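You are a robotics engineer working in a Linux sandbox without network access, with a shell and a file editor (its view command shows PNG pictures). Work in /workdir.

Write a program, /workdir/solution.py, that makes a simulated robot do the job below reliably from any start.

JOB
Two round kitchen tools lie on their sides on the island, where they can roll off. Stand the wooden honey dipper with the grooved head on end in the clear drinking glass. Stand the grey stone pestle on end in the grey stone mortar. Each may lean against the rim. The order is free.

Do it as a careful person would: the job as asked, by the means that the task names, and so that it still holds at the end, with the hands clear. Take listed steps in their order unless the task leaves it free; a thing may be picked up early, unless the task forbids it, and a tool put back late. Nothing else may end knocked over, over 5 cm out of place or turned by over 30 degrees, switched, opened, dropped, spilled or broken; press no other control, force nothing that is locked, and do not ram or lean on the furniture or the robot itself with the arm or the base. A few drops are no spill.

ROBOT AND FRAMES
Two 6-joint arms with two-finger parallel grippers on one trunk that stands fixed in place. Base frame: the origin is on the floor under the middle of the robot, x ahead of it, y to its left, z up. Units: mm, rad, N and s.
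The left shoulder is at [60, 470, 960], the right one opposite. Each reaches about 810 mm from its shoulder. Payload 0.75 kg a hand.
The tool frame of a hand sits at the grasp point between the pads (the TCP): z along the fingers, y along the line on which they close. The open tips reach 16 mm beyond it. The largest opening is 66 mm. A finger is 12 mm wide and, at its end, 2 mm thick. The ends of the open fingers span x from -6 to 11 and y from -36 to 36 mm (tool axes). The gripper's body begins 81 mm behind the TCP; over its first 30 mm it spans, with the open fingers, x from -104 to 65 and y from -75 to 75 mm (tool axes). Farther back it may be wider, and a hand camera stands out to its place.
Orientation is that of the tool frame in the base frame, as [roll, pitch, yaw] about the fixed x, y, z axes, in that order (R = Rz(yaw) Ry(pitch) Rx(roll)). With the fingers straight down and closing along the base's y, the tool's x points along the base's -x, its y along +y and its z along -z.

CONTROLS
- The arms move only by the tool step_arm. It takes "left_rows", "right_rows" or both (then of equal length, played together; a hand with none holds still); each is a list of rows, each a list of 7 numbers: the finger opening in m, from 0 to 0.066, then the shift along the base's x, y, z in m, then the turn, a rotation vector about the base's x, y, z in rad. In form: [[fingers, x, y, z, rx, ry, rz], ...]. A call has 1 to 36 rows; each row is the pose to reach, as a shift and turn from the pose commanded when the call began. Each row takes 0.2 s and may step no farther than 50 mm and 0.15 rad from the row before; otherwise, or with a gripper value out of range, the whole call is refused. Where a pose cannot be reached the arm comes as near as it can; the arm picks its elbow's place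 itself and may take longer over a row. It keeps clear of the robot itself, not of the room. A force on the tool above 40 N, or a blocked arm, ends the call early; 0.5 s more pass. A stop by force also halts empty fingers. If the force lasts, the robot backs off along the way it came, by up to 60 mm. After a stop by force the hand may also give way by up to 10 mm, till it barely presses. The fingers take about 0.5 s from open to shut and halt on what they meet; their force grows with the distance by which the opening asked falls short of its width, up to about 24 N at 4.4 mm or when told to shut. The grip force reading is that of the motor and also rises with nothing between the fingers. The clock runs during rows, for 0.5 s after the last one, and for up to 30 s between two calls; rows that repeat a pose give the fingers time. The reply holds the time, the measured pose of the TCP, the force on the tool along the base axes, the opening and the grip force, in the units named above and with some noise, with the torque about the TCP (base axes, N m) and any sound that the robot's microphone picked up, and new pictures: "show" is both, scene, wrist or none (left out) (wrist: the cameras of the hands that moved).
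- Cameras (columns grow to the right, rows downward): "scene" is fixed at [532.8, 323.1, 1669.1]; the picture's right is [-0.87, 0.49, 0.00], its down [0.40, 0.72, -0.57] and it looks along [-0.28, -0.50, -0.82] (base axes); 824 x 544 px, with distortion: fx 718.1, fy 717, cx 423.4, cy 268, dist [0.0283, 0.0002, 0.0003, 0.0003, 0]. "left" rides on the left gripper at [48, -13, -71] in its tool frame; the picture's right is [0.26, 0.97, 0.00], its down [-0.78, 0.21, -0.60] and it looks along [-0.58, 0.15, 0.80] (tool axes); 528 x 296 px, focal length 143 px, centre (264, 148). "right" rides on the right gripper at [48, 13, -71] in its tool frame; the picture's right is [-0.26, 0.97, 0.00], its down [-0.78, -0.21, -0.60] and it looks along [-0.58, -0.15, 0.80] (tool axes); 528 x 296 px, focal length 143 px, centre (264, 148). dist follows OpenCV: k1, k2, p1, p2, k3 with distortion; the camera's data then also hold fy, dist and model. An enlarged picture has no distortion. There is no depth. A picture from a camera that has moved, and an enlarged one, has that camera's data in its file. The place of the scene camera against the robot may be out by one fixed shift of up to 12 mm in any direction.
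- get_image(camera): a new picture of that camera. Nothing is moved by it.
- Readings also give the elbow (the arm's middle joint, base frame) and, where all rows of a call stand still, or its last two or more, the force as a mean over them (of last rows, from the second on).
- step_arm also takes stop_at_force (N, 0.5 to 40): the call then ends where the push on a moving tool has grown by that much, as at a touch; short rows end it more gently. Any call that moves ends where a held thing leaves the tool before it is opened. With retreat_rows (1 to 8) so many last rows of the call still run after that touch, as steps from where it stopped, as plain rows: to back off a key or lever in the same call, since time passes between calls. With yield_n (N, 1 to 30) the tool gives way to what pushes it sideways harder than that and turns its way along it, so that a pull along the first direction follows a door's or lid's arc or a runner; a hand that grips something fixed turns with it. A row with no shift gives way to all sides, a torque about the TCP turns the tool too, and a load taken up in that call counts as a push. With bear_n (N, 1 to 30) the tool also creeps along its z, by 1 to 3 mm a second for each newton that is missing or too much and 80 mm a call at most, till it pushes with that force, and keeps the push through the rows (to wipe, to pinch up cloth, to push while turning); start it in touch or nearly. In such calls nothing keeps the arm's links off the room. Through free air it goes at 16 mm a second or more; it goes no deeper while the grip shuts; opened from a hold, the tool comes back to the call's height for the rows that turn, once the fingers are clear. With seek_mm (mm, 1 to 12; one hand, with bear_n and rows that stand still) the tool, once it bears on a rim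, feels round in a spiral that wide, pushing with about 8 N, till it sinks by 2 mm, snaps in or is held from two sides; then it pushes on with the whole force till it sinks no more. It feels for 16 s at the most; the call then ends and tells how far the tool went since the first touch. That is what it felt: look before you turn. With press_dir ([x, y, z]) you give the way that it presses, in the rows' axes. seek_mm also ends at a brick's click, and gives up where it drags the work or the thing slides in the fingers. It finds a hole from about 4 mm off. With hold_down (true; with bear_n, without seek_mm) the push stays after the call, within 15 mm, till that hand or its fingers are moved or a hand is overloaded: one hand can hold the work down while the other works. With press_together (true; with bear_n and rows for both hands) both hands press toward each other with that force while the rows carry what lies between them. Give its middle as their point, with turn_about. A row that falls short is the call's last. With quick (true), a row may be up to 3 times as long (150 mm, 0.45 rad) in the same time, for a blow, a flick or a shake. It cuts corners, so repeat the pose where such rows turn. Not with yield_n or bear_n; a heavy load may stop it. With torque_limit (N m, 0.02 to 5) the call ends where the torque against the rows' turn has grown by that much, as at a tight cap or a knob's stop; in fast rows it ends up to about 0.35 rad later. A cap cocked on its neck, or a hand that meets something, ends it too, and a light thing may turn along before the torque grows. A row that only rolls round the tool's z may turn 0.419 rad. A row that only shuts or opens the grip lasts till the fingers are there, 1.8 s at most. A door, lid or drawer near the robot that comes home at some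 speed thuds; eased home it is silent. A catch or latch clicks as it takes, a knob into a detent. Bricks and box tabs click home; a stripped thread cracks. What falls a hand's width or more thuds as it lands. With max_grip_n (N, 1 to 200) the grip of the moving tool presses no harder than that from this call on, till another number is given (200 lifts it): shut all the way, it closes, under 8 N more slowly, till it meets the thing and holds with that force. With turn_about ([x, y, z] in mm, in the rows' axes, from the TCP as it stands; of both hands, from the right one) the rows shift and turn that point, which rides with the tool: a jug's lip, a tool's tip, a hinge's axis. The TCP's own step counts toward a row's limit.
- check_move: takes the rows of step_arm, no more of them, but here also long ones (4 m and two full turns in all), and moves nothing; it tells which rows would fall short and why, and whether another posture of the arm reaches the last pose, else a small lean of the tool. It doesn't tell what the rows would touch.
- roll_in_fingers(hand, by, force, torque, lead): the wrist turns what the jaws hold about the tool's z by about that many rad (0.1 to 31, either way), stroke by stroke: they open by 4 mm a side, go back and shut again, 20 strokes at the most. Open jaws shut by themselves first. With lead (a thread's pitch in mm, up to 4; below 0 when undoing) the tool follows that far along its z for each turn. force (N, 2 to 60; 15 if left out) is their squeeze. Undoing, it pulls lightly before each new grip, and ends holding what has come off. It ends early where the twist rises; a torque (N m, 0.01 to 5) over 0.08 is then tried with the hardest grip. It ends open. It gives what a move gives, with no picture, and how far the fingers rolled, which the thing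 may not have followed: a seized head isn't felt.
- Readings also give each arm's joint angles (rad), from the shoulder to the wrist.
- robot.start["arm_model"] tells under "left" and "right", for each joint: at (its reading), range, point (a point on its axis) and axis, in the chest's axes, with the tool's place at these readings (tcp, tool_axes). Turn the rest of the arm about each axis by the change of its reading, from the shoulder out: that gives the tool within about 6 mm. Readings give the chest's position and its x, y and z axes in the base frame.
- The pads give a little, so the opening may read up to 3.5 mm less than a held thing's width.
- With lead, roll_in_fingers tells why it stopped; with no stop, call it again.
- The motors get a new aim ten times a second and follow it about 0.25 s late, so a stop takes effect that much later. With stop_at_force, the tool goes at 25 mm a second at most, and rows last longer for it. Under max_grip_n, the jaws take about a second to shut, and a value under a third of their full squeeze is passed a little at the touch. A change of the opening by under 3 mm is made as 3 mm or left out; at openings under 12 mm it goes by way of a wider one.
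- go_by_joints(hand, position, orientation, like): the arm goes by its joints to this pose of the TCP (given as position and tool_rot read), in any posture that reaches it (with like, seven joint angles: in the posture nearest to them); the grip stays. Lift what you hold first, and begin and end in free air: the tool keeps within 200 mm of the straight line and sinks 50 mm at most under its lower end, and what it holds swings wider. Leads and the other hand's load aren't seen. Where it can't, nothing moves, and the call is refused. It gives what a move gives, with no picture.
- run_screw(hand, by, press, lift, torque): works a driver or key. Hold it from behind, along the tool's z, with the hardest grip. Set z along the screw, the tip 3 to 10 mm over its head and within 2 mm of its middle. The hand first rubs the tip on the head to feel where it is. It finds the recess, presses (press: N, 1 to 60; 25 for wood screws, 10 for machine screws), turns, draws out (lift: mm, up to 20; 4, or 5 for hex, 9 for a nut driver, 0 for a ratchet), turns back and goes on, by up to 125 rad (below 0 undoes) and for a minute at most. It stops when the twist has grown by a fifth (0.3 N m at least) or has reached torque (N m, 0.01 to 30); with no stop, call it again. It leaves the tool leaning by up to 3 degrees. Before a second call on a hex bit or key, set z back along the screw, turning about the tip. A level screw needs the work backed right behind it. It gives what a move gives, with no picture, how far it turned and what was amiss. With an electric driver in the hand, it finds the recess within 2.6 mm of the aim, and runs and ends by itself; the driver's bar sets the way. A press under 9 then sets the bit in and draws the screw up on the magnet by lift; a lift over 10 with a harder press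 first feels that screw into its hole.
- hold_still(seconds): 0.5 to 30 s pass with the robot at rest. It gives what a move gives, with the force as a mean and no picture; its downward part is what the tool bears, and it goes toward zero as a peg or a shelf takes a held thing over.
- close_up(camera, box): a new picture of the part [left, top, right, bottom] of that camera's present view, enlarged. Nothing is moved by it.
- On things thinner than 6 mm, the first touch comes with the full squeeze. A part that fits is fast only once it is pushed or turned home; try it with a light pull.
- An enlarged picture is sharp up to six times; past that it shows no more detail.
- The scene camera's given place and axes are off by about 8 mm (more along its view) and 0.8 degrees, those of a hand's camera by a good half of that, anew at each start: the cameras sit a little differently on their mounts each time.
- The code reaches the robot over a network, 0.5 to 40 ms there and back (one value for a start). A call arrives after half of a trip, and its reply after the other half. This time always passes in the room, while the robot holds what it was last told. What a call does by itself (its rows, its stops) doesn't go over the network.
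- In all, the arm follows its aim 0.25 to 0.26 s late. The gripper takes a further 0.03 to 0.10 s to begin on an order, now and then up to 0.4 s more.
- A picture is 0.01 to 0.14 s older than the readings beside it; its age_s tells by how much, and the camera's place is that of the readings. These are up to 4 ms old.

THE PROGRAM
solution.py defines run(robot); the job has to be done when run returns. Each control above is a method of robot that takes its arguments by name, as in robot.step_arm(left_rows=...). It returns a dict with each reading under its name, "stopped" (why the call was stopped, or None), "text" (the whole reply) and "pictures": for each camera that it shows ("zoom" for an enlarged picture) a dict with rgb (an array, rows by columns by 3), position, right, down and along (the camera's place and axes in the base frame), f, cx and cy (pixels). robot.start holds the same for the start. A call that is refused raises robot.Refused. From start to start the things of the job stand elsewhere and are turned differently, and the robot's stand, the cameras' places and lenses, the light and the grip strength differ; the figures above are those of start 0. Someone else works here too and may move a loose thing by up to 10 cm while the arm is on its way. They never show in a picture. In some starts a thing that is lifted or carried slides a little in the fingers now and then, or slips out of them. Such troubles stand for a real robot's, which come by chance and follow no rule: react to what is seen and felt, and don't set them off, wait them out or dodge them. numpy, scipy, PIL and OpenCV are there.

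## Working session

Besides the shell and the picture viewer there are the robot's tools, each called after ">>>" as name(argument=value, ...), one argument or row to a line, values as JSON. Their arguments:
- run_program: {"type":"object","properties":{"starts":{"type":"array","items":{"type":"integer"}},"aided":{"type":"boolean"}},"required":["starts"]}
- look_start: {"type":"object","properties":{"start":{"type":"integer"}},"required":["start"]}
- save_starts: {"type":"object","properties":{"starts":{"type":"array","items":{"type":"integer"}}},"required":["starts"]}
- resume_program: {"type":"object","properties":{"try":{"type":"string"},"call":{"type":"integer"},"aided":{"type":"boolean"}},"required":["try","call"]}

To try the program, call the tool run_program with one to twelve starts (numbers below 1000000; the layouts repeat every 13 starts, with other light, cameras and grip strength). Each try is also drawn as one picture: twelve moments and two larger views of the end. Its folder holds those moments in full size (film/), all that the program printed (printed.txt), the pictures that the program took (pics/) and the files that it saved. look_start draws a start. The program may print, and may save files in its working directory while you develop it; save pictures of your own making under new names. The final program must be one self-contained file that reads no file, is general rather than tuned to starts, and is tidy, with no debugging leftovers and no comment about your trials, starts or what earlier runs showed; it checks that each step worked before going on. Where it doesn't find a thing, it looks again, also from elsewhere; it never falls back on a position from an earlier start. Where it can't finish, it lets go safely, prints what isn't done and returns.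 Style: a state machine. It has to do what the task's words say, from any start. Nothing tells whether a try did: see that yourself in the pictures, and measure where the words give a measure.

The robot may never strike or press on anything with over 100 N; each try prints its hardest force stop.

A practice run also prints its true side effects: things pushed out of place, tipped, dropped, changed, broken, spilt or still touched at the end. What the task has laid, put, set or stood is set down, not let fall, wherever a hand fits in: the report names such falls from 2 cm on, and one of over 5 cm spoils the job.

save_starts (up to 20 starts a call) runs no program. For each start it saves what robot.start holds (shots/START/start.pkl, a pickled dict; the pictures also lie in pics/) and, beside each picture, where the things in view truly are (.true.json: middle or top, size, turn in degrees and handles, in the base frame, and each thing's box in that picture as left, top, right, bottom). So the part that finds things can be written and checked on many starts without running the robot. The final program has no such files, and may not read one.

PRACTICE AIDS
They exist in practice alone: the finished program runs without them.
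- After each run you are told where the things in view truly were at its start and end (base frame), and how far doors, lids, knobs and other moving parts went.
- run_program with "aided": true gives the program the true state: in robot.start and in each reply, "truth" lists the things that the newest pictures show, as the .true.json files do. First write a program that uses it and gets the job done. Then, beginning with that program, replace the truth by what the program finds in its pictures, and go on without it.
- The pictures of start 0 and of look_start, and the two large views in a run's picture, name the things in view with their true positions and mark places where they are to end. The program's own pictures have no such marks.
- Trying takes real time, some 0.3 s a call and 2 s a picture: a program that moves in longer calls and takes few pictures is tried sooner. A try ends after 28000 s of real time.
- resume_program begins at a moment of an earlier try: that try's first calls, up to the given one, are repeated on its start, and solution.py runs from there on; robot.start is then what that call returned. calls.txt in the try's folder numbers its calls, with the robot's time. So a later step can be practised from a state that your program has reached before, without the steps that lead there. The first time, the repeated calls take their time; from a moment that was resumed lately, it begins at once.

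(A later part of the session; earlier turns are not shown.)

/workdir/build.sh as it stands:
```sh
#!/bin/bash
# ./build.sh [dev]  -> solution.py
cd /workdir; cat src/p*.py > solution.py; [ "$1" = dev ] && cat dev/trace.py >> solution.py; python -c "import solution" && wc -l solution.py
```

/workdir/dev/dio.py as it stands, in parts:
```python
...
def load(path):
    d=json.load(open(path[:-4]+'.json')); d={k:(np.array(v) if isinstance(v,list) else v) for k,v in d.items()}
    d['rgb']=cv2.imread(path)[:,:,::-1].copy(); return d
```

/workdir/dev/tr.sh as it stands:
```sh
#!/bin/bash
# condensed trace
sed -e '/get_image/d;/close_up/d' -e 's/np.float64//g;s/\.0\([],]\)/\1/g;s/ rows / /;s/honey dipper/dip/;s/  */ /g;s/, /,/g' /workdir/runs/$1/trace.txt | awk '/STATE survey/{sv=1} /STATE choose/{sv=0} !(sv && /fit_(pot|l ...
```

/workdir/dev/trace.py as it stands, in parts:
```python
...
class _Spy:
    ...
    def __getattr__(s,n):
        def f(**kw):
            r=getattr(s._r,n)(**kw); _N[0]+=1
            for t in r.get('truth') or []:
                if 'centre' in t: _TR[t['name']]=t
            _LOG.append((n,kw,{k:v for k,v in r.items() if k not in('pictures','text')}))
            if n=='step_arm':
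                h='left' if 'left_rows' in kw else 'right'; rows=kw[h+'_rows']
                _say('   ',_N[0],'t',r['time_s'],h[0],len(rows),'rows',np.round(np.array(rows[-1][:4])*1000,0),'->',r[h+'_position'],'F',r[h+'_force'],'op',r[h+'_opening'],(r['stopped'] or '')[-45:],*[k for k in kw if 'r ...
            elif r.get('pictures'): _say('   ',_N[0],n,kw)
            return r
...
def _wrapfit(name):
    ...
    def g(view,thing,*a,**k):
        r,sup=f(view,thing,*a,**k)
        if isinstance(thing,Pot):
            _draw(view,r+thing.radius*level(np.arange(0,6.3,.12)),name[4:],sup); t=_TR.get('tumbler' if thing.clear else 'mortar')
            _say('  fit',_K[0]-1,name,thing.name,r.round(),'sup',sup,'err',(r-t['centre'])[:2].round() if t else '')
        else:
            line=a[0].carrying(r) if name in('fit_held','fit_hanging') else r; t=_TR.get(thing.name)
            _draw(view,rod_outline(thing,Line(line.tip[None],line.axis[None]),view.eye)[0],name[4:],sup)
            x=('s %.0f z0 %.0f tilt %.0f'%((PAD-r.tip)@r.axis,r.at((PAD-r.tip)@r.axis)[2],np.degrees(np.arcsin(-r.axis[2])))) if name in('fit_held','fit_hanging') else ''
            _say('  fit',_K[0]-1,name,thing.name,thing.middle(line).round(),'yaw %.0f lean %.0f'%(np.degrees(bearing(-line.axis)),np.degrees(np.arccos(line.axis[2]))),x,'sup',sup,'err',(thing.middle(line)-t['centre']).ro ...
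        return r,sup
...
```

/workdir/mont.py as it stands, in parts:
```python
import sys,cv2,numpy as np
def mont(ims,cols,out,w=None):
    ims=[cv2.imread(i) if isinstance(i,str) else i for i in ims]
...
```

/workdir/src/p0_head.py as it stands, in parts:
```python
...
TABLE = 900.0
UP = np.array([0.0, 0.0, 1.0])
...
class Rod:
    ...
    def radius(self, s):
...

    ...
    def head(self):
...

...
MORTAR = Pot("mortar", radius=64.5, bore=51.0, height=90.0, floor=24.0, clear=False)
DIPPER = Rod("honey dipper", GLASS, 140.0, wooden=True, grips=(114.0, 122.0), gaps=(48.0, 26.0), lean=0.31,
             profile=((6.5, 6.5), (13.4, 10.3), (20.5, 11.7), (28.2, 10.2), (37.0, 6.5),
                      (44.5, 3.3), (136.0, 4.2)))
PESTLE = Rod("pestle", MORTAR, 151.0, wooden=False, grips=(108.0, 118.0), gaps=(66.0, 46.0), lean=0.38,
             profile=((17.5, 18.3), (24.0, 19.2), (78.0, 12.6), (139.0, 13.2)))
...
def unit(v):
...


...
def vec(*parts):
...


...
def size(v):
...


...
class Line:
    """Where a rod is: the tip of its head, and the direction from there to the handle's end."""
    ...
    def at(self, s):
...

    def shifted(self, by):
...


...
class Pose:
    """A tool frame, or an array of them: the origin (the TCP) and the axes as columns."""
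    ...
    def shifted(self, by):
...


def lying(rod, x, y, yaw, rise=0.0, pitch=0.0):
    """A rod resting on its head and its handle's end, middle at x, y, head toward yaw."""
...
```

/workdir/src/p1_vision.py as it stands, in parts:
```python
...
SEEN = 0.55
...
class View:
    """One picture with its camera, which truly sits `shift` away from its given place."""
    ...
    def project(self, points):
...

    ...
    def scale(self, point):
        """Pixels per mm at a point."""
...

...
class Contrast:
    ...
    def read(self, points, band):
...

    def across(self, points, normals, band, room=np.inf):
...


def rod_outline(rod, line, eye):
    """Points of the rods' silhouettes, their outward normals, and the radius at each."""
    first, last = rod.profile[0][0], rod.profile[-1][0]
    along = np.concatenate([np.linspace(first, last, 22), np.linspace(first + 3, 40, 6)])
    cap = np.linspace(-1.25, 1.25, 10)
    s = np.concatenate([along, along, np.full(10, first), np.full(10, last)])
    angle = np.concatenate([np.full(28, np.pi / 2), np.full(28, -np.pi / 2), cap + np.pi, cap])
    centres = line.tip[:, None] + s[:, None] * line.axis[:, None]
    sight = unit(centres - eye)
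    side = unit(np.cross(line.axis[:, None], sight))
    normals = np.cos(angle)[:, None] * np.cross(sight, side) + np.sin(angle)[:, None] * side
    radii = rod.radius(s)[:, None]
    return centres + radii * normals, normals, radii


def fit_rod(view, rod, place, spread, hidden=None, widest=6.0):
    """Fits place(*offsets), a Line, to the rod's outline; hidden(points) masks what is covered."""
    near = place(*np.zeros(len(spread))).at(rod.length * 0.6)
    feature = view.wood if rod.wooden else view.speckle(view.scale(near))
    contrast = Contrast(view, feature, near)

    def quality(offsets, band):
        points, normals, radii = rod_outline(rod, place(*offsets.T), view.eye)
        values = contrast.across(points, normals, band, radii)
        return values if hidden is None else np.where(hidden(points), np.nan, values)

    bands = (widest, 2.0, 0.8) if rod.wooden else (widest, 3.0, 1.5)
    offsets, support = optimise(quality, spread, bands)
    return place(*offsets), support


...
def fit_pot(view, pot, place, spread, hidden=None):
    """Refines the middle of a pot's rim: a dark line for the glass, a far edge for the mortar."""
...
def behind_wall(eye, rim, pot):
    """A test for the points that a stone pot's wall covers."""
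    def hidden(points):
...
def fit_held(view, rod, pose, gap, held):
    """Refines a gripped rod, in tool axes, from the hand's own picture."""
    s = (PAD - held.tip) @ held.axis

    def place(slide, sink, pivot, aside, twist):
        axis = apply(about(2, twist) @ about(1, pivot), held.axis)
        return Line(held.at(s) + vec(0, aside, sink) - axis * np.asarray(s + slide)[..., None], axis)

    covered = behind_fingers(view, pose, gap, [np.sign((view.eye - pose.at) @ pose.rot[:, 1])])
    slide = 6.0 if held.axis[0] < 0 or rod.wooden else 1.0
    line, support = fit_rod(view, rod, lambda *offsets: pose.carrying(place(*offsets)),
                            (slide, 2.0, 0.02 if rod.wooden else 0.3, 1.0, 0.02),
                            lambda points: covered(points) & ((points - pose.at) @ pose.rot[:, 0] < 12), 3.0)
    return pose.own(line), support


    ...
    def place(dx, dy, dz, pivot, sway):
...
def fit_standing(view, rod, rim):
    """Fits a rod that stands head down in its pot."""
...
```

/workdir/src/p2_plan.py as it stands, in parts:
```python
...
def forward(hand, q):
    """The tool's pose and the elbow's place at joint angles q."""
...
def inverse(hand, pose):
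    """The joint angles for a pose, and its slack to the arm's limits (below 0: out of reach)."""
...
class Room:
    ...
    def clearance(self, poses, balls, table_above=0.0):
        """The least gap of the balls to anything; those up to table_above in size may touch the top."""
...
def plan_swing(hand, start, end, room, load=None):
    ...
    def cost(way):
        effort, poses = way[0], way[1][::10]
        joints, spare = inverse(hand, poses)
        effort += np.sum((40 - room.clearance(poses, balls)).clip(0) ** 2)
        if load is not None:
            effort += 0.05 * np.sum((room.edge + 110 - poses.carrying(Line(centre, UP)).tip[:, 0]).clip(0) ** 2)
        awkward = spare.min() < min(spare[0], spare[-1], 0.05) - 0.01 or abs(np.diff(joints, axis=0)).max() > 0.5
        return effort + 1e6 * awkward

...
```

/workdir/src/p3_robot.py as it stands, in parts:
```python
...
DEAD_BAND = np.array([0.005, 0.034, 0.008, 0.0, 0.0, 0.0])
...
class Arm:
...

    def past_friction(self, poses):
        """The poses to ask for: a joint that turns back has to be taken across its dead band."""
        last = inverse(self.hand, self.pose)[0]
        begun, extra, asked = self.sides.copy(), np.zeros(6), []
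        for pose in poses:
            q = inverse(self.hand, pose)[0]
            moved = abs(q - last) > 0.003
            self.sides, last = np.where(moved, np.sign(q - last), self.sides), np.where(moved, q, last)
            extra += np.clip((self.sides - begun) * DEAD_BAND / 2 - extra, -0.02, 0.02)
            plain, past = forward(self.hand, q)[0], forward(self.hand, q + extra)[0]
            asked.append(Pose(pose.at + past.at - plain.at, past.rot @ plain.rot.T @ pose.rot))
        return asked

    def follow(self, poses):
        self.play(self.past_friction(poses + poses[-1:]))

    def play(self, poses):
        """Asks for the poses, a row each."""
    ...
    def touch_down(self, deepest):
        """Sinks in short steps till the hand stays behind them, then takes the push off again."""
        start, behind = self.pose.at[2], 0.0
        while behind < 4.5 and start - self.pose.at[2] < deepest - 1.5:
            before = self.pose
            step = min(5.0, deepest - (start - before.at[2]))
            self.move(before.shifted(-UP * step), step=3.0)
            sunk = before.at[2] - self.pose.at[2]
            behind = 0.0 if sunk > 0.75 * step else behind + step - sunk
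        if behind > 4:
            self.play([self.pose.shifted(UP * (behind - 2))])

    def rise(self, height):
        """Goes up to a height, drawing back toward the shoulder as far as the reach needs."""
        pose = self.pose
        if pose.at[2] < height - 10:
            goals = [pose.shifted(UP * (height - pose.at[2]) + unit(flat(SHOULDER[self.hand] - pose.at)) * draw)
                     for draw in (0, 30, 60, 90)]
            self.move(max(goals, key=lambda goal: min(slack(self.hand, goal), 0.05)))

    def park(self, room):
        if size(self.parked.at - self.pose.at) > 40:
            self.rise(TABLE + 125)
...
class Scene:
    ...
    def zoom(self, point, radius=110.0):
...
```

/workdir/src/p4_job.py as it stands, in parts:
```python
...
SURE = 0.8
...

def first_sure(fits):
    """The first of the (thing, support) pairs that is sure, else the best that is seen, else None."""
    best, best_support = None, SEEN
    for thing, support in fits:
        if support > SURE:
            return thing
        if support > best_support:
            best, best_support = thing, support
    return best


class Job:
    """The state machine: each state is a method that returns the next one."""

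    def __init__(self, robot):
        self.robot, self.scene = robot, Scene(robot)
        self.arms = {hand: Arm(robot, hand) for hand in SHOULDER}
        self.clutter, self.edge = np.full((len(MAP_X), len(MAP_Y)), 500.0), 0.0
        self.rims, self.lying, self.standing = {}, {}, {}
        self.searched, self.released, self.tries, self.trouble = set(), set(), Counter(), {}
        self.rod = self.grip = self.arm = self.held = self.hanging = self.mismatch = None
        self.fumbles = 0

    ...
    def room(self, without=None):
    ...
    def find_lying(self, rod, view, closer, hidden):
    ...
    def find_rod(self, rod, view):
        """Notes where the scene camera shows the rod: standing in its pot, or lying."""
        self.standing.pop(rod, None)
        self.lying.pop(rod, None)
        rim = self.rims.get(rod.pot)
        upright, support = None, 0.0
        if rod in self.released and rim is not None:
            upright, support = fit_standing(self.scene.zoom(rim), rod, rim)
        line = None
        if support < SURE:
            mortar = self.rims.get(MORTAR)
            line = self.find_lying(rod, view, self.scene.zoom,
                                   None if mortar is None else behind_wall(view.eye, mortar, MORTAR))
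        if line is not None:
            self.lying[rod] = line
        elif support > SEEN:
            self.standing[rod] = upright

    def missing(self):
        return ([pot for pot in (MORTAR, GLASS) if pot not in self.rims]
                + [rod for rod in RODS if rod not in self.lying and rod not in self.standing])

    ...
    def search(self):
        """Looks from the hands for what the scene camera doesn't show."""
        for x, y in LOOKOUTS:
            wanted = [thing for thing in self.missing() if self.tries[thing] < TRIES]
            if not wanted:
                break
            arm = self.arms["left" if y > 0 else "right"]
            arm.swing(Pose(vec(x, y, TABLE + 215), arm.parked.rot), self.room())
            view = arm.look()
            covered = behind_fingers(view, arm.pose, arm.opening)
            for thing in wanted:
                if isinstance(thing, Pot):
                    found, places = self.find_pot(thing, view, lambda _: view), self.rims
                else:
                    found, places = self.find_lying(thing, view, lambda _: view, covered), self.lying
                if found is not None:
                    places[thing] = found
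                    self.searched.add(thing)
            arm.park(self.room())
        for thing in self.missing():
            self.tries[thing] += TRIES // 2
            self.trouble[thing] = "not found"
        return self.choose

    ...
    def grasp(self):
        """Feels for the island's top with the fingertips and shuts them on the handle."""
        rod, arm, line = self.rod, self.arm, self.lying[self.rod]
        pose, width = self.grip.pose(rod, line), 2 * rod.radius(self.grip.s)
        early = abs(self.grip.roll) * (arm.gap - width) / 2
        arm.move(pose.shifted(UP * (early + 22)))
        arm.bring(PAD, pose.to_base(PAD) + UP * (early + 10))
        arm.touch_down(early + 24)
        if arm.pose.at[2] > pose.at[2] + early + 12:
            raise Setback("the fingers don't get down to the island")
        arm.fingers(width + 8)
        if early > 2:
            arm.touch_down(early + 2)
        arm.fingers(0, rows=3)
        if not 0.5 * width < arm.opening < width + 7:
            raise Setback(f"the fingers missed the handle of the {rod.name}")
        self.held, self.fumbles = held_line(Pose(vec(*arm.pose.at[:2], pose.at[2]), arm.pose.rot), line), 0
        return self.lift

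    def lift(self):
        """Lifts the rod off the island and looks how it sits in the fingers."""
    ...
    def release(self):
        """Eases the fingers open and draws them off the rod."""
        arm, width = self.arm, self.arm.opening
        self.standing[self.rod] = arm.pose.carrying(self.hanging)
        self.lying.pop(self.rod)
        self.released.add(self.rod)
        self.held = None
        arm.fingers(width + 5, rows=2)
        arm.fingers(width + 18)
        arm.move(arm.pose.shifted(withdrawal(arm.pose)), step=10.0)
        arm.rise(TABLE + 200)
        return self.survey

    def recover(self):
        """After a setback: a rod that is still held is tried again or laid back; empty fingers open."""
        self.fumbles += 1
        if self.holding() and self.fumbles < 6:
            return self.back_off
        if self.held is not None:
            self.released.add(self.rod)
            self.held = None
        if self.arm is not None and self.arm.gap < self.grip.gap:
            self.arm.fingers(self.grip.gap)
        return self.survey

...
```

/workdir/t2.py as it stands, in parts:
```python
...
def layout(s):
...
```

```bash
cd /workdir; dev/tr.sh 011_start14 135 | awk '/STATE approach/{n++} n<=5' | grep -v "^ [0-9]* t .* 66.0 $" | head -120
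```

```text
STATE survey None bias [0,0,0]
 fit 2 fit_lying pestle [325,-141,917] yaw 83 lean 93 sup 0.95 err [9,-7,-2]
 fit 3 fit_lying pestle [329,-140,917] yaw -93 lean 93 sup 0.7 err [13,-6,-2]
 fit 4 fit_lying dip [319,73,908] yaw -64 lean 94 sup 0.95 err [7,-12,-4]
STATE choose None bias [0,0,0]
STATE approach pestle Grip(hand='right',side=1,s=118,tilt=0.5,gap=66,roll=(0.0),skew=(0.0),draw=(0.0)) bias [0,0,0]
 fit 6 fit_lying pestle [313,-133,917] yaw 81 lean 93 sup 0.95 err [-3,1,-2]
STATE aim pestle bias [-13,9,0]
 fit 7 fit_lying pestle [312,-134,917] yaw 82 lean 93 sup 0.0 err [-84,32,1]
 !! Setback('the pestle is not under the hand')
STATE recover pestle bias [-13,9,0]
STATE survey pestle bias [-13,9,0]
 fit 10 fit_lying pestle [392,-164,917] yaw 59 lean 93 sup 0.95 err [-4,2,1]
 fit 12 fit_lying dip [306,82,908] yaw -64 lean 94 sup 0.95 err [-6,-3,-4]
STATE choose pestle bias [-13,9,0]
STATE approach pestle Grip(hand='right',side=1,s=118,tilt=0.5,gap=66,roll=(0.0),skew=(0.0),draw=(0.0)) bias [-13,9,0]
 fit 14 fit_lying pestle [394,-166,917] yaw 58 lean 93 sup 0.95 err [-2,-0,1]
STATE aim pestle bias [-11,7,0]
 fit 15 fit_lying pestle [398,-169,917] yaw 58 lean 93 sup 0.94 err [2,-3,1]
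STATE grasp pestle bias [-7,4,0]
 28 t 54.3 r 2 [34,0,0,0] -> [372,-205.6,917.8] F [-5.5,-3,11.9] op 34.8 
 29 t 55.8 r 4 [0,0,0,0] -> [371.8,-205.5,917.7] F [-7,-1.7,10.2] op 26.5 
STATE lift pestle bias [-7,4,0]
 30 t 57.0 r 3 [0,3,2,32] -> [371.3,-209.5,926.5] F [-0.1,1,-15.2] op 26.5 
 31 t 59.5 r 10 [0,0,4,96] -> [377.1,-204.2,1019.5] F [2.3,0.6,-13.8] op 26.2 
 fit 16 fit_held pestle [394,-176,989] yaw 58 lean 45 s 120 z0 0 tilt 74 sup 0.84 err [0,-3,1]
STATE carry pestle bias [-7,4,0]
 33 t 67.5 r 36 [0,91,134,129] -> [469.8,-71.8,1159.9] F [-6.7,-7,-6.1] op 26.2 
 34 t 68.2 r 14 [0,9,29,-7] -> [469.2,-70.5,1159.7] F [-3.3,-3.1,-1.9] op 26.2 
STATE line_up pestle bias [-7,4,0]
 fit 17 fit_held pestle [436,-64,1127] yaw 168 lean 43 s 120 z0 -1 tilt 26 sup 0.73 err [-35,-6,12]
 fit 18 fit_pot mortar [509,-26,990] sup 0.7 err [-5,-3]
 fit 19 fit_hanging pestle [470,-61,1117] yaw 65 lean 20 s 118 z0 -1 tilt 77 sup 0.93 err [-1,-3,2]
 37 t 73.0 r 16 [0,16,26,-15] -> [489.5,-39.2,1118.3] F [-4.4,-3,-14.4] op 26.2 
 fit 20 fit_held pestle [496,-35,1075] yaw 43 lean 12 s 119 z0 0 tilt 70 sup 0.5 err [0,1,4]
 fit 21 fit_pot mortar [509,-26,990] sup 0.89 err [-5,-3]
 fit 22 fit_hanging pestle [495,-37,1074] yaw 45 lean 12 s 119 z0 -0 tilt 69 sup 0.73 err [-1,-1,2]
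 40 t 75.3 r 19 [0,-0,-4,6] -> [487,-41.6,1129] F [-22.1,-21.4,-19.1] op 26.2 ); the commanded pose is now the measured one
 !! Setback('stopped in row 4 (right hand): the force on the tool passed its limit at 40 N (the readings are from after the stop); the 
STATE recover pestle bias [-7,4,0]
STATE back_off pestle bias [-7,4,0]
STATE carry pestle bias [-7,4,0]
 41 t 78.6 r 14 [0,-7,2,4] -> [479.3,-39,1136] F [-5.4,-6.1,-4.2] op 26.2 
STATE line_up pestle bias [-7,4,0]
 fit 23 fit_held pestle [490,-36,1093] yaw 28 lean 17 s 119 z0 0 tilt 70 sup 0.69 err [3,0,3]
 fit 24 fit_pot mortar [509,-26,990] sup 0.73 err [-5,-3]
 fit 25 fit_hanging pestle [483,-40,1093] yaw 24 lean 16 s 117 z0 -2 tilt 68 sup 0.94 err [-4,-4,3]
 44 t 81.8 r 8 [0,7,1,9] -> [486.8,-36.8,1141.8] F [5,7.3,6.4] op 26.2 
 fit 26 fit_held pestle [499,-30,1098] yaw 31 lean 20 s 120 z0 0 tilt 67 sup 0.73 err [2,-0,1]
 fit 27 fit_pot mortar [509,-26,990] sup 0.61 err [-5,-3]
 fit 28 fit_hanging pestle [491,-33,1100] yaw 27 lean 23 s 115 z0 -3 tilt 69 sup 0.94 err [-6,-3,3]
STATE lower pestle bias [-7,4,0]
 47 t 84.1 r 3 [0,-4,-6,4] -> [487.5,-37.5,1119.9] F [20.4,23.6,7.6] op 26.2 
 48 t 85.0 r 2 [0,4,5,-11] -> [487.4,-38.1,1124.3] F [-10.3,-12.4,-14.1] op 26.2 
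 49 t 86.8 r 6 [0,-4,-3,-15] -> [486.2,-37.8,1094.1] F [18.5,21,5] op 26.2 
 50 t 88.3 r 5 [0,2,1,-26] -> [485.9,-38.2,1068.7] F [19.2,21.5,3.3] op 26.2 
 fit 29 fit_held pestle [491,-34,1023] yaw 35 lean 11 s 120 z0 0 tilt 58 sup 0.76 err [-4,-4,-1]
 fit 30 fit_pot mortar [517,-30,990] sup 0.79 err [3,-7]
 fit 31 fit_hanging pestle [490,-32,1027] yaw 28 lean 21 s 115 z0 -2 tilt 69 sup 0.94 err [-5,-2,3]
STATE set_down pestle bias [-7,4,0]
 53 t 90.9 r 5 [0,-5,-18,-9] -> [480.3,-56.3,1061.6] F [17.7,21.3,3.6] op 26.2 
 54 t 91.8 r 2 [0,-2,7,-22] -> [478,-54.1,1058.5] F [1.6,3.4,-1.9] op 26.2 
 55 t 92.9 r 3 [0,0,-0,-5] -> [477.5,-54.1,1054.2] F [6.6,7.5,3.3] op 26.2 
 56 t 94.1 r 3 [0,0,0,-5] -> [477.4,-54,1050.9] F [5,6.1,2.6] op 26.2 
 57 t 95.2 r 3 [0,0,0,-5] -> [477.3,-54,1047.2] F [6.1,4.7,4] op 26.2 
 58 t 96.3 r 3 [0,-0,0,-5] -> [477.4,-54.3,1042.5] F [5,5.3,2.3] op 26.2 
 59 t 97.5 r 3 [0,0,0,-5] -> [478.6,-53.3,1041.8] F [10.2,12.4,10.1] op 26.5 
 60 t 98.6 r 3 [0,0,0,-5] -> [478.4,-53.6,1041.7] F [9.1,11.3,11.2] op 26.2 
 61 t 99.3 r 1 [0,0,0,7] -> [477.3,-54.4,1041.3] F [-8.2,-8.8,-3.7] op 26.5 
STATE release pestle bias [-7,4,0]
 62 t 101.3 r 3 [32,0,0,0] -> [477.2,-54.4,1041.3] F [0.4,-1.2,-0.8] op 31.2 
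 63 t 102.4 r 2 [44,0,0,0] -> [477.1,-54.4,1041.3] F [0.2,0,-0.4] op 44.2 
 64 t 104.7 r 9 [44,-42,-26,80] -> [439.6,-76.5,1106.6] F [4.6,4.7,-4.9] op 44.2 
STATE survey pestle bias [-7,4,0]
 fit 34 fit_standing pestle [478,-46,995] yaw 28 lean 26 sup 0.95 err [-7,0,-1]
 fit 35 fit_lying dip [312,77,908] yaw -64 lean 94 sup 0.95 err [-0,-8,-4]
STATE choose pestle bias [-7,4,0]
STATE approach dip Grip(hand='left',side=1,s=122,tilt=0.5,gap=48,roll=(0.0),skew=(-0.12),draw=(0.0)) bias [-7,4,0]
 71 t 120.8 l 30 [48,5,-321,-169] -> [280.9,132.8,1007.5] F [2.5,-1.7,4.7] op 48.0 
 fit 37 fit_lying dip [309,87,908] yaw -64 lean 94 sup 0.95 err [-3,2,-4]
STATE aim dip bias [-9,14,0]
 73 t 122.7 l 5 [48,5,10,-57] -> [284.8,140.8,952] F [-0.2,-0.9,7.3] op 48.0 
 fit 38 fit_lying dip [312,88,908] yaw -64 lean 94 sup 0.94 err [-0,3,-4]
STATE grasp dip bias [-7,15,0]
 75 t 124.1 l 3 [48,1,2,-15] -> [285.9,143.4,936.6] F [0.4,-2.1,6.9] op 48.0 
 76 t 125.0 l 2 [48,0,-1,-12] -> [286,143.3,925.6] F [-0.3,-1.3,6] op 48.0 
 77 t 126.2 l 3 [48,0,0,-5] -> [286.1,143.2,920.4] F [1.4,-0.6,6.3] op 48.0 
 78 t 127.3 l 3 [48,0,0,-5] -> [286.3,142.8,916.1] F [0.8,-0.7,10.5] op 48.0 
 79 t 128.4 l 3 [48,0,0,-5] -> [286.8,142.7,915.9] F [-4.3,6.2,21.2] op 47.5 
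 80 t 129.2 l 1 [48,0,0,3] -> [286.7,142.8,915.9] F [-5.9,6.7,12.6] op 47.5 
 81 t 130.8 l 2 [16,0,0,0] -> [285.5,142.5,916.3] F [-3.5,4.4,16.3] op 19.8 
 82 t 132.5 l 4 [0,0,0,0] -> [280.3,140.6,916.4] F [-8.8,4,16.4] op 7.8 
STATE lift dip bias [-7,15,0]
 83 t 133.8 l 3 [0,2,-3,31] -> [286.4,143.4,927.9] F [0.7,-1.5,-9.8] op 7.5 
 84 t 136.4 l 10 [0,55,-4,79] -> [341.2,138.1,1018] F [-10.4,8.2,-5.2] op 7.5 
 fit 39 fit_held dip [361,77,1012] yaw -72 lean 94 s 131 z0 11 tilt 25 sup 0.91 err [0,2,-1]
STATE carry dip bias [-7,15,0]
 86 t 144.4 l 36 [0,131,9,142] -> [475.4,147.4,1157.8] F [-15,9.5,-10.8] op 7.5 
 87 t 148.1 l 16 [0,-5,-0,19] -> [477.6,141.8,1163.1] F [18.4,-10.4,10] op 7.5 
STATE line_up dip bias [-7,15,0]
 fit 40 fit_held dip [466,154,1090] yaw 132 lean 20 s 141 z0 10 tilt 25 sup 0.8 err [-5,5,-11]
 fit 41 fit_pot glass [460,164,992] sup 0.95 err [-5,2]
 fit 42 fit_hanging dip [463,155,1089] yaw 123 lean 17 s 143 z0 4 tilt 28 sup 0.82 err [-8,6,-12]
STATE lower dip bias [-7,15,0]
 90 t 150.0 l 2 [0,10,-7,-26] -> [479.2,139.8,1157.1] F [1.8,0.3,7.9] op 7.5 
 91 t 151.7 l 6 [0,-3,2,-17] -> [481.6,137.7,1118.9] F [17.1,-9.7,7.1] op 7.5 
 92 t 153.5 l 6 [0,0,1,-36] -> [479.4,138.4,1083.2] F [15.9,-10.6,5.1] op 7.5 
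 fit 43 fit_held dip [469,151,1010] yaw 131 lean 20 s 142 z0 10 tilt 25 sup 0.8 err [-4,5,-11]
 fit 44 fit_pot glass [459,165,992] sup 0.95 err [-6,3]
 fit 45 fit_hanging dip [466,152,1009] yaw 121 lean 17 s 144 z0 4 tilt 28 sup 0.79 err [-7,6,-12]
STATE set_down dip bias [-7,15,0]
 95 t 156.0 l 5 [0,12,-14,-22] -> [486.1,129.2,1074.2] F [-12.9,9.9,-4.6] op 7.5 
 96 t 156.9 l 2 [0,1,-2,2] -> [487.8,127.5,1076.9] F [-13.1,10.1,-5.8] op 7.5 
 97 t 158.0 l 3 [0,-1,1,-8] -> [488.5,127.2,1073.7] F [2.1,0.1,5.5] op 7.5 
 98 t 159.2 l 3 [0,0,0,-5] -> [488,126.9,1068.2] F [0.6,-0.7,7.8] op 7.5 
 99 t 160.3 l 3 [0,0,0,-5] -> [487.8,126.1,1064.7] F [1.6,-0.8,5.9] op 7.5 
 100 t 161.4 l 3 [0,0,0,-5] -> [487.5,126.5,1058.9] F [-0.6,0.2,5.4] op 7.5 
 101 t 162.5 l 3 [0,-0,0,-5] -> [487.4,126.1,1054.6] F [1.5,-0.1,8.6] op 7.5 
 102 t 163.7 l 3 [0,0,0,-5] -> [487.3,126.2,1049.4] F [1.2,-1.2,6.7] op 7.5 
 103 t 164.8 l 3 [0,0,0,-5] -> [487.5,126.3,1044.4] F [1.4,0.3,7.3] op 7.5 
```

```bash
cd /workdir; R=runs/011_start14; dev/tr.sh 011_start14 135 | awk '/ 103 t/{n++} n' | head -16; grep "fit_standing honey\|fit_lying honey" $R/trace.txt | sed -n 9,14p | cut -c1-150; python mont.py m.png 3 480 $R/fit039_held.jpg $R/fit040_held.jpg $R/fit043_held.jpg $R/fit045_hanging.jpg $R/fit049* $R/fit050*; python t12.py 011_start14 33 50 | cut -c1-48,85-
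```

```text
 103 t 164.8 l 3 [0,0,0,-5] -> [487.5,126.3,1044.4] F [1.4,0.3,7.3] op 7.5 
STATE release dip bias [-7,15,0]
 104 t 166.8 l 3 [12,0,0,0] -> [487.1,126,1044.6] F [4.6,-1.9,2.9] op 12.5 
 105 t 168.3 l 2 [26,0,0,0] -> [486.6,125,1044.6] F [0.7,-1.6,1.2] op 25.5 
 106 t 170.7 l 9 [26,-31,42,77] -> [461.6,163.2,1104.5] F [14.5,-10.2,2.6] op 25.5 
STATE survey dip bias [-7,15,0]
 107 t 175.4 l 21 [66,-182,287,66] -> [280.1,452.7,1181.5] F [4.2,-1,-5.2] op 65.5 
 fit 48 fit_standing pestle [478,-35,995] yaw 28 lean 26 sup 0.95 err [-7,11,-1]
 fit 49 fit_standing dip [472,143,979] yaw 118 lean 17 sup 0.78 err [-7,5,-2]
STATE choose dip bias [-7,15,0]
STATE approach dip Grip(hand='left',side=1,s=122,tilt=0.34,gap=48,roll=(0.0),skew=(0.0),draw=(0.0)) bias [-7,15,0]
 116 t 187.2 l 31 [48,140,-195,-175] -> [415.6,260.4,1013] F [-3.4,3.5,1.2] op 48.5 
 fit 56 fit_lying dip [414,220,908] yaw -70 lean 94 sup 0.06 err [-65,82,-73]
 !! Setback('the dip is not under the hand')
STATE recover dip bias [-7,15,0]
STATE survey dip bias [-7,15,0]
  fit 49 fit_standing honey dipper [472.0, 143.0, 979.0] yaw 118 lean 17  sup 0.78 err [-7.0, 5.0, -2.0]
  fit 50 fit_lying honey dipper [443.0, 206.0, 908.0] yaw -66 lean 94  sup 0.55 err [-36.0, 68.0, -73.0]
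  fit 51 fit_lying honey dipper [437.0, 215.0, 908.0] yaw 117 lean 94  sup 0.35 err [-42.0, 77.0, -73.0]
  fit 52 fit_lying honey dipper [667.0, 59.0, 908.0] yaw -117 lean 94  sup 0.28 err [188.0, -79.0, -73.0]
  fit 53 fit_lying honey dipper [664.0, 60.0, 908.0] yaw 66 lean 94  sup 0.29 err [185.0, -78.0, -73.0]
  fit 54 fit_lying honey dipper [723.0, 103.0, 908.0] yaw -10 lean 94  sup 0.35 err [244.0, -35.0, -73.0]
33 [ 0.78  0.68  0.    0.25 -0.04  1.71  0.74] [ 0.0 {'stopped': None}
34 [ 0.79  0.7   0.    0.22 -0.05  1.72  0.71] [ 0.0 {'stopped': None}
37 [ 0.78  0.65  0.    0.48  0.02  1.44 -0.07] [ 0.06 {'stopped': None}
40 [ 0.78  0.63  0.    0.49  0.02  1.44 -0.07] [ 0.07 {'stopped': 'stopped in row 4 (right hand): the force on the tool passed its limit at 40 N (the readings are from after the stop); the commanded pose is now the measured one', 'stops so far': '1, the hardest at 40 N', 'stopped in row 4 (right hand)': 'the force on the tool passed its limit at 40 N (the readings are from after the stop); the commanded pose is now the measured one'}
41 [ 0.87  0.54  0.    0.66 -0.23  1.32  0.32] [ 0.17 {'stopped': None, 'stops so far': '1, the hardest at 40 N'}
44 [ 0.87  0.48  0.    0.8  -0.26  1.15  0.4 ] [ 0.27 {'stopped': None, 'stops so far': '1, the hardest at 40 N'}
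47 [ 0.87  0.46  0.    0.89 -0.27  1.09  0.42] [ 0.36 {'stopped': None, 'stops so far': '1, the hardest at 40 N'}
48 [ 0.87  0.46  0.    0.88 -0.28  1.1   0.42] [ 0.35 {'stopped': None, 'stops so far': '1, the hardest at 40 N'}
49 [ 0.87  0.44  0.    1.02 -0.29  1.    0.46] [ 0.5 {'stopped': None, 'stops so far': '1, the hardest at 40 N'}
50 [ 0.87  0.43  0.    1.12 -0.3   0.91  0.49] [ 0.64 {'stopped': None, 'stops so far': '1, the hardest at 40 N'}
```

View /workdir/m.png

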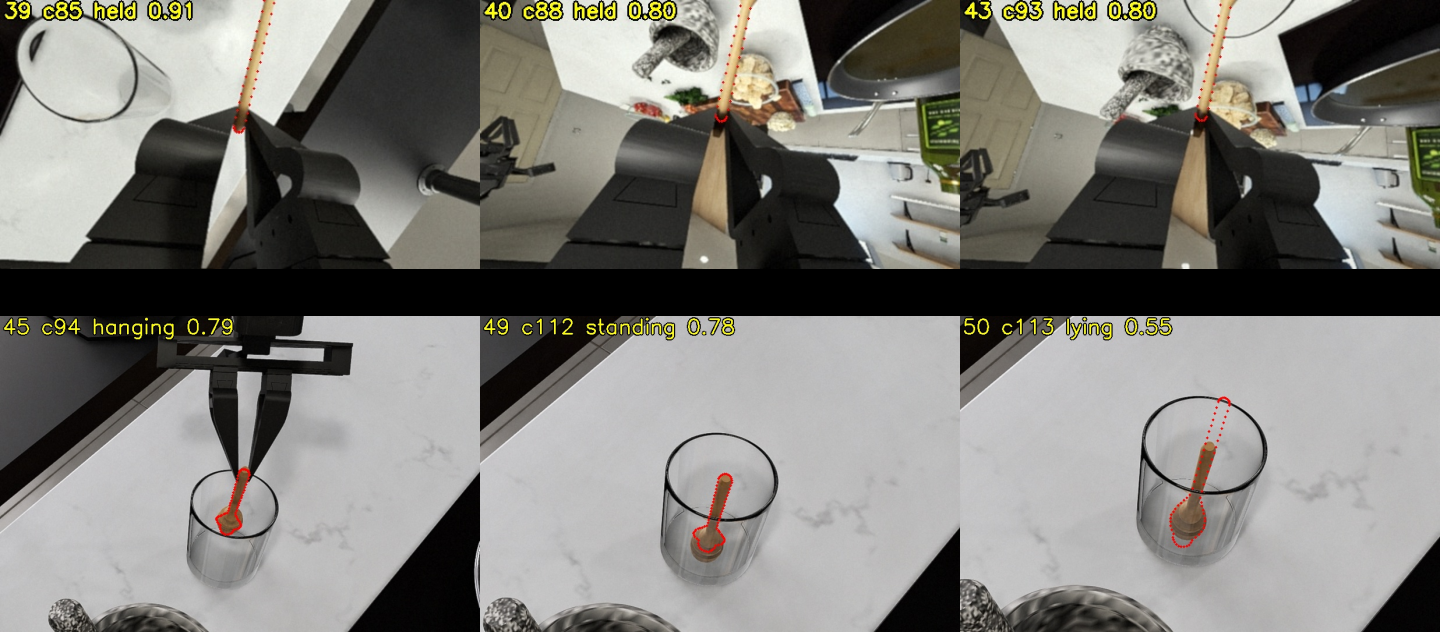

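```bash
cd /workdir; cat > t13.py <<'E'
import sys,pickle,numpy as np,glob
from scipy.spatial.transform import Rotation
for run in sorted(sum([glob.glob(f'runs/{a}*') for a in sys.argv[1:]],[])):
    L=pickle.load(open(f'{run}/log.pkl','rb')); out=[]; last=None
    for k,(n,kw,r) in enumerate(L):
        if n=='step_arm': last=r; h='left' if 'left_rows' in kw else 'right'; shut=kw[h+'_rows'][-1][0]==0
        if last is None or not shut:
            if out: print(run[5:],name[:3],' '.join(out)); out=[]
            continue
        if n!='step_arm':
            for t in r.get('truth') or []:
                if t['name'] in('pestle','honey dipper') and 'centre' in t:
                    R=Rotation.from_euler('xyz',last[h+'_tool_rot']).as_matrix(); d=(np.array(t['centre'])-last[h+'_position'])@R
                    if np.linalg.norm(d)<80:
                        name=t['name']; o=str(d.round().astype(int).tolist()).replace(' ','')
                        if not out or out[-1]!=o: out.append(o)
E
python t13.py 010 011
```

```text
010_start11 pes [-14,2,32] [-12,0,32] [-14,1,34] [-14,2,34] [-18,0,32] [-19,0,32]
010_start11 hon [51,6,25] [36,4,27] [37,4,27]
010_start2 pes [44,2,11] [43,-3,15] [44,-2,15] [43,-2,16]
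010_start2 hon [53,4,23] [52,5,23] [52,6,23]
011_start13 pes [19,1,45] [23,-2,43] [24,-2,43]
011_start13 hon [47,0,26] [45,2,23] [43,5,24]
011_start14 pes [16,-2,45] [16,-1,44] [19,-2,44] [19,-2,43] [22,0,41] [22,2,41]
011_start14 hon [55,1,36] [51,0,37]
011_start16 pes [19,1,37] [27,-2,33] [26,-2,34] [27,-3,32] [31,-2,30]
011_start16 hon [49,2,16] [42,-1,18] [40,1,19]
011_start17 pes [49,1,21] [44,-2,20] [48,-4,24] [47,-3,28] [48,-4,27] [49,-4,27]
011_start17 hon [-49,3,18] [-55,3,20] [-55,6,18]
011_start18 pes [23,2,27] [20,3,28] [19,4,28]
011_start18 hon [54,3,30] [49,-3,31] [50,-3,32] [49,-2,32]
011_start19 pes [10,6,32] [14,7,25] [14,7,26] [14,8,25]
011_start19 hon [64,-3,17] [61,-5,15] [61,-5,14] [63,-5,15]
```

```bash
cd /workdir; cat > dev/ed.py <<'E'
def sub(f,a,b,n=1):
    f='/workdir/src/'+[x for x in __import__('os').listdir('/workdir/src') if x.startswith(f)][0]
    s=open(f).read(); assert s.count(a)>=1,(f,a); open(f,'w').write(s.replace(a,b) if n==0 else s.replace(a,b,n))
def between(f,a,z,b):
    f='/workdir/src/'+[x for x in __import__('os').listdir('/workdir/src') if x.startswith(f)][0]
    s=open(f).read(); i=s.index(a); j=s.index(z,i+1); open(f,'w').write(s[:i]+b+s[j:])
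E
python - <<'E'
import sys; sys.path.insert(0,'dev'); from ed import *
between('p1','def rod_outline','def fit_rod','''def rod_outline(rod, line, eye):
    """Points of the rods' silhouettes, their outward normals, the radius at each, and which of
    them lie in line with the head."""
    (first, _), (widest, radius), (last, _) = rod.profile[0], rod.head, rod.profile[-1]
    knots, shaft = np.linspace(first, widest + 10, 12), np.linspace(widest + 10, last, 21)
    round_head = np.pi + np.linspace(-1, 1, 22) * (1.9 if rod.wooden else 1.6)
    angle = np.concatenate([round_head, np.repeat([np.pi / 2, -np.pi / 2], 21), np.linspace(-1.25, 1.25, 10)])
    slant = size(np.cross(line.axis, unit(line.at(widest) - eye)))[:, None]
    outermost = np.argmax((slant * np.cos(round_head))[..., None] * knots + rod.radius(knots), axis=-1)
    s = np.hstack([knots[outermost], np.tile([*shaft, *shaft, *[last] * 10], (len(slant), 1))])
    centres = line.tip[:, None] + s[..., None] * line.axis[:, None]
    sight = unit(centres - eye)
    side = unit(np.cross(line.axis[:, None], sight))
    normals = np.cos(angle)[:, None] * np.cross(sight, side) + np.sin(angle)[:, None] * side
    radii = rod.radius(s)
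    merged = (np.arange(len(angle)) >= 22) & (np.hypot((s - widest) * slant, radii) < radius)
    return centres + radii[..., None] * normals, normals, radii[..., None], merged


''')
sub('p1','''        points, normals, radii = rod_outline(rod, place(*offsets.T), view.eye)
        values = contrast.across(points, normals, band, radii)
        return values if hidden is None else np.where(hidden(points), np.nan, values)''',
'''        points, normals, radii, merged = rod_outline(rod, place(*offsets.T), view.eye)
        return np.where(merged if hidden is None else merged | hidden(points), np.nan,
                        contrast.across(points, normals, band, radii))''')
sub('p1','''    slide = 6.0 if held.axis[0] < 0 or rod.wooden else 1.0
''','''    slide = 2.5 if rod.wooden else 6.0 if held.axis[0] < 0 else 1.0
''')
between('p3','    def past_friction','    def follow','''    def past_friction(self, poses):
        """The poses to ask for: a joint that turns back has to be taken across its dead band."""
        last = inverse(self.hand, self.pose)[0]
        begun, extra, asked = self.sides.copy(), np.zeros(6), []
        for pose in poses:
            q = inverse(self.hand, pose)[0]
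            moved = abs(q - last) > 0.003
            self.sides, last = np.where(moved, np.sign(q - last), self.sides), np.where(moved, q, last)
            extra += np.clip((self.sides - begun) * DEAD_BAND / 2 - extra, -0.02, 0.02)
            plain, past = forward(self.hand, q)[0], forward(self.hand, q + extra)[0]
            asked.append(Pose(pose.at + past.at - plain.at, past.rot @ plain.rot.T @ pose.rot))
        return asked

''')
sub('p3','''        if behind > 4:
            self.play([self.pose.shifted(UP * (behind - 2))])
''','''        if behind > 4:
            self.unload(behind)

    def unload(self, pushed):
        """Eases a hand that rests on something upward, till it just begins to rise."""
        rest, step = self.pose, pushed + 6
        for _ in range(10):
            self.play([self.pose.shifted(UP * step)])
            if self.pose.at[2] > rest.at[2] + 0.6:
                break
            step = 2.5
        self.sides = np.sign(inverse(self.hand, rest.shifted(UP * 5))[0] - inverse(self.hand, rest)[0])
''')
sub('p2','''        effort += np.sum((40 - room.clearance(poses, balls)).clip(0) ** 2)
''','''        effort += np.sum((40 - room.clearance(poses, balls)).clip(0) ** 2 + (30 - 100 * spare).clip(0) ** 2)
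''')
between('p4','def first_sure','class Job','''def first_sure(fits):
    """The first of the (thing, support) pairs that is sure, else the best that is seen."""
    best = None, SEEN
    for fit in fits:
        if fit[1] > SURE:
            return fit
        best = max(best, fit, key=lambda pair: pair[1])
    return best


''')
between('p4','        upright, support = None, 0.0','    def missing','''        upright, support = None, 0.0
        if rod in self.released and rim is not None:
            upright, support = fit_standing(self.scene.zoom(rim), rod, rim)
        if support < 0.9:
            mortar = self.rims.get(MORTAR)
            line, rival = self.find_lying(rod, view, self.scene.zoom,
                                          None if mortar is None else behind_wall(view.eye, mortar, MORTAR))
            if rival > support:
                if line is not None:
                    self.lying[rod] = line
                return
        self.standing[rod] = upright

''')
sub('p4','self.find_lying(thing, view, lambda _: view, covered), self.lying','self.find_lying(thing, view, lambda _: view, covered)[0], self.lying')
E
./build.sh dev; cat dev/dio.py; ls runs/011_start14/pics | head -30 | tr '\n' ' '; cat t8.py | head -40
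```

```text
1375 solution.py
import json,cv2,numpy as np,pickle
def load(path):
    d=json.load(open(path[:-4]+'.json')); d={k:(np.array(v) if isinstance(v,list) else v) for k,v in d.items()}
    d['rgb']=cv2.imread(path)[:,:,::-1].copy(); return d
000_left.json 000_left.png 000_right.json 000_right.png 000_scene.json 000_scene.png 004_scene.json 004_scene.png 005_zoom.json 005_zoom.png 006_zoom.json 006_zoom.png 007_zoom.json 007_zoom.png 008_zoom.json 008_zoom.png 012_right.json 012_right.png 014_right.json 014_right.png 018_scene.json 018_scene.png 019_zoom.json 019_zoom.png 020_zoom.json 020_zoom.png 021_zoom.json 021_zoom.png 022_zoom.json 022_zoom.png import sys,time,glob; sys.path.insert(0,'dev')
from dio import *; from mont import mont; from dbg import *; from layouts import layout
exec(open('src/p0_head.py').read()+open('src/p1_vision.py').read())
ims=[]; o=layout(0)
for f in sorted(glob.glob('runs/002_start0/pics/*zoom.png')):
    v=View(load(f)); a=canvas(v); b=None
    for rod in RODS:
        c,yaw=o[rod.name]
        if v.shows(np.array(c)) and b is None:
            for flip in (np.pi,0):
                line,sup=fit_lying(v,rod,lying(rod,c[0],c[1],np.radians(yaw)+flip),(12,.15,1,.01))
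                print(f[-12:],round(v.scale(np.array(c)),1),rod.name,flip>0,(line.at(rod.length/2)-c).round(1),round(sup,2))
            dots(a,v.project(rod_outline(rod,Line(line.tip[None],line.axis[None]),v.eye)[0]),r=2); b=canvas(v,v.wood if rod.wooden else v.speckle(v.scale(line.at(90))))
    for pot,n in((GLASS,'tumbler'),(MORTAR,'mortar')):
        c=np.array(o[n][0])
        if v.shows(c):
            m,sup=fit_pot(v,pot,c,12); print(f[-12:],n,(m-c).round(1),round(sup,2)); dots(a,v.project(m+pot.radius*level(np.arange(0,6.3,.1))),(0,255,0),2)
            if b is None: b=canvas(v,v.dark_lines(v.scale(c)) if pot.clear else ramp(v.light,1,.3))
    if b is not None: ims+=[a,b]
mont(ims,4,'pics/m.png',400)
```

```bash
cd /workdir; cat > t14.py <<'E'
import sys,time,glob; sys.path.insert(0,'dev')
from dio import *; from mont import mont; from layouts import layout
exec(open('src/p0_head.py').read()+open('src/p1_vision.py').read())
ims=[]
for run in sorted(sum([glob.glob(f'runs/{a}*') for a in sys.argv[1:]],[])):
    o=layout(int(run.split('start')[1])%13); fs=sorted(glob.glob(run+'/pics/*zoom.png')); out=[]
    for rod,n in((PESTLE,'mortar'),(DIPPER,'tumbler')):
        c=vec(*o[n][0][:2],TABLE+rod.pot.height)
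        near=[f for f in fs[:4]+fs[-9:] if (lambda v:size(v.project(c)-v.extent/2)/v.scale(c)<35)(View(load(f)))]
        for f in (near[0],near[-1]):
            v=View(load(f)); rim,_=fit_pot(v,rod.pot,c,14); line,sup=fit_standing(v,rod,rim); out.append('%.2f/%.0f'%(sup,np.degrees(np.arccos(line.axis[2]))))
            im=np.ascontiguousarray(v.rgb.astype(np.uint8)[:,:,::-1]); P,_,_,m=rod_outline(rod,Line(line.tip[None],line.axis[None]),v.eye)
            for u in v.project(P[~m]): cv2.circle(im,tuple(u.round().astype(int).tolist()),3,(0,0,255),-1)
            if f is near[-1]: ims.append(im)
    print(run[5:],out)
mont(ims,6,'m.png',230)
E
python t14.py 010 011
```

```text
010_start11 ['0.50/8', '0.95/23', '0.14/43', '0.95/20']
010_start2 ['0.69/19', '0.95/28', '0.15/20', '0.95/21']
011_start13 ['0.50/23', '0.95/22', '0.00/5', '0.95/18']
011_start14 ['0.69/21', '0.95/26', '0.12/34', '0.93/13']
011_start16 ['0.59/27', '0.95/20', '0.10/34', '0.94/17']
011_start17 ['0.35/33', '0.67/23', '0.00/2', '0.92/22']
011_start18 ['0.42/31', '0.95/26', '0.12/43', '0.95/21']
011_start19 ['0.39/37', '0.95/37', '0.14/15', '0.79/21']
```

View /workdir/m.png

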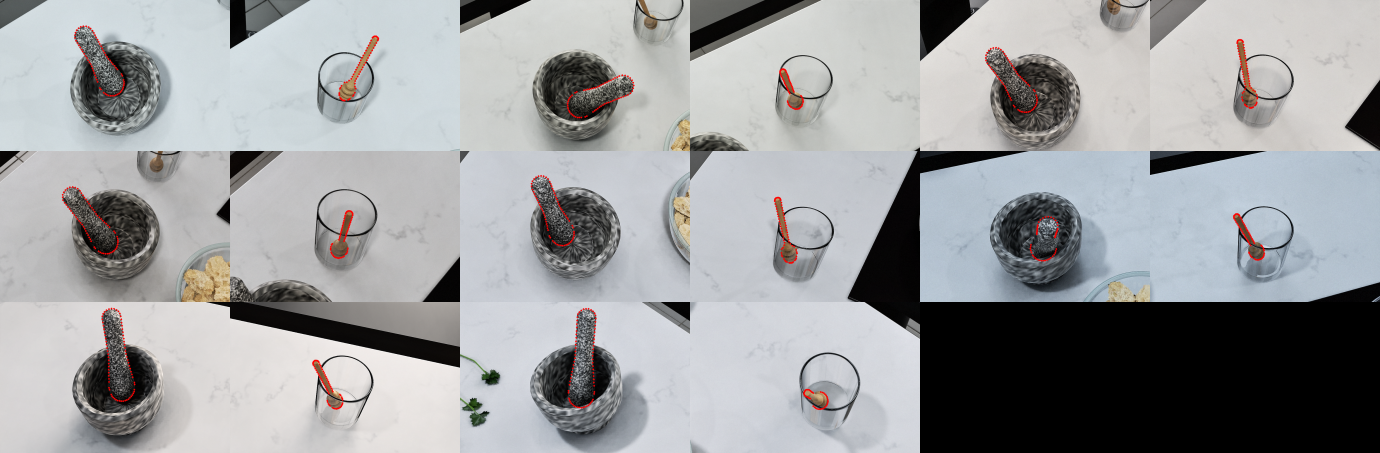

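```bash
cd /workdir; python - <<'E'
import sys; sys.path.insert(0,'dev'); from ed import *
sub('p4','''        if rod in self.released and rim is not None:
            upright, support = fit_standing(self.scene.zoom(rim), rod, rim)
        if support < 0.9:''','''        if rod in self.taken and rim is not None:
            upright, support = fit_standing(self.scene.zoom(rim), rod, rim)
            support += 0.12 if rod in self.released else -0.2
        if support < 0.95:''')
sub('p4','''        self.searched, self.released, self.tries, self.trouble = set(), set(), Counter(), {}''',
'''        self.searched, self.taken, self.released = set(), set(), set()
        self.tries, self.trouble = Counter(), {}''')
sub('p4','''        if self.held is not None:
            self.released.add(self.rod)
            self.held = None
''','''        self.held = None
''')
sub('p4','''line), 0
        return self.lift''','''line), 0
        self.taken.add(rod)
        self.released.discard(rod)
        return self.lift''')
E
sed -i 's/rod_outline(thing,Line(line.tip\[None\],line.axis\[None\]),view.eye)\[0\]/rod_outline(thing,Line(line.tip[None],line.axis[None]),view.eye)[0]/' dev/trace.py
sed -i "s/(r\['stopped'\] or '')\[-45:\],/(r['stopped'] or '')[-45:],'SHORT '+r['text'][:300].replace('\\\\n',' ') if 'short' in r['text'] else '',/" dev/trace.py; ./build.sh dev; grep -n SHORT dev/trace.py | cut -c150-
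```

```text
1377 solution.py
ce'],'op',r[h+'_opening'],(r['stopped'] or '')[-45:],'SHORT '+r['text'][:300].replace('\n',' ') if 'short' in r['text'] else '',*[k for k in kw if 'rows' not in k])
```

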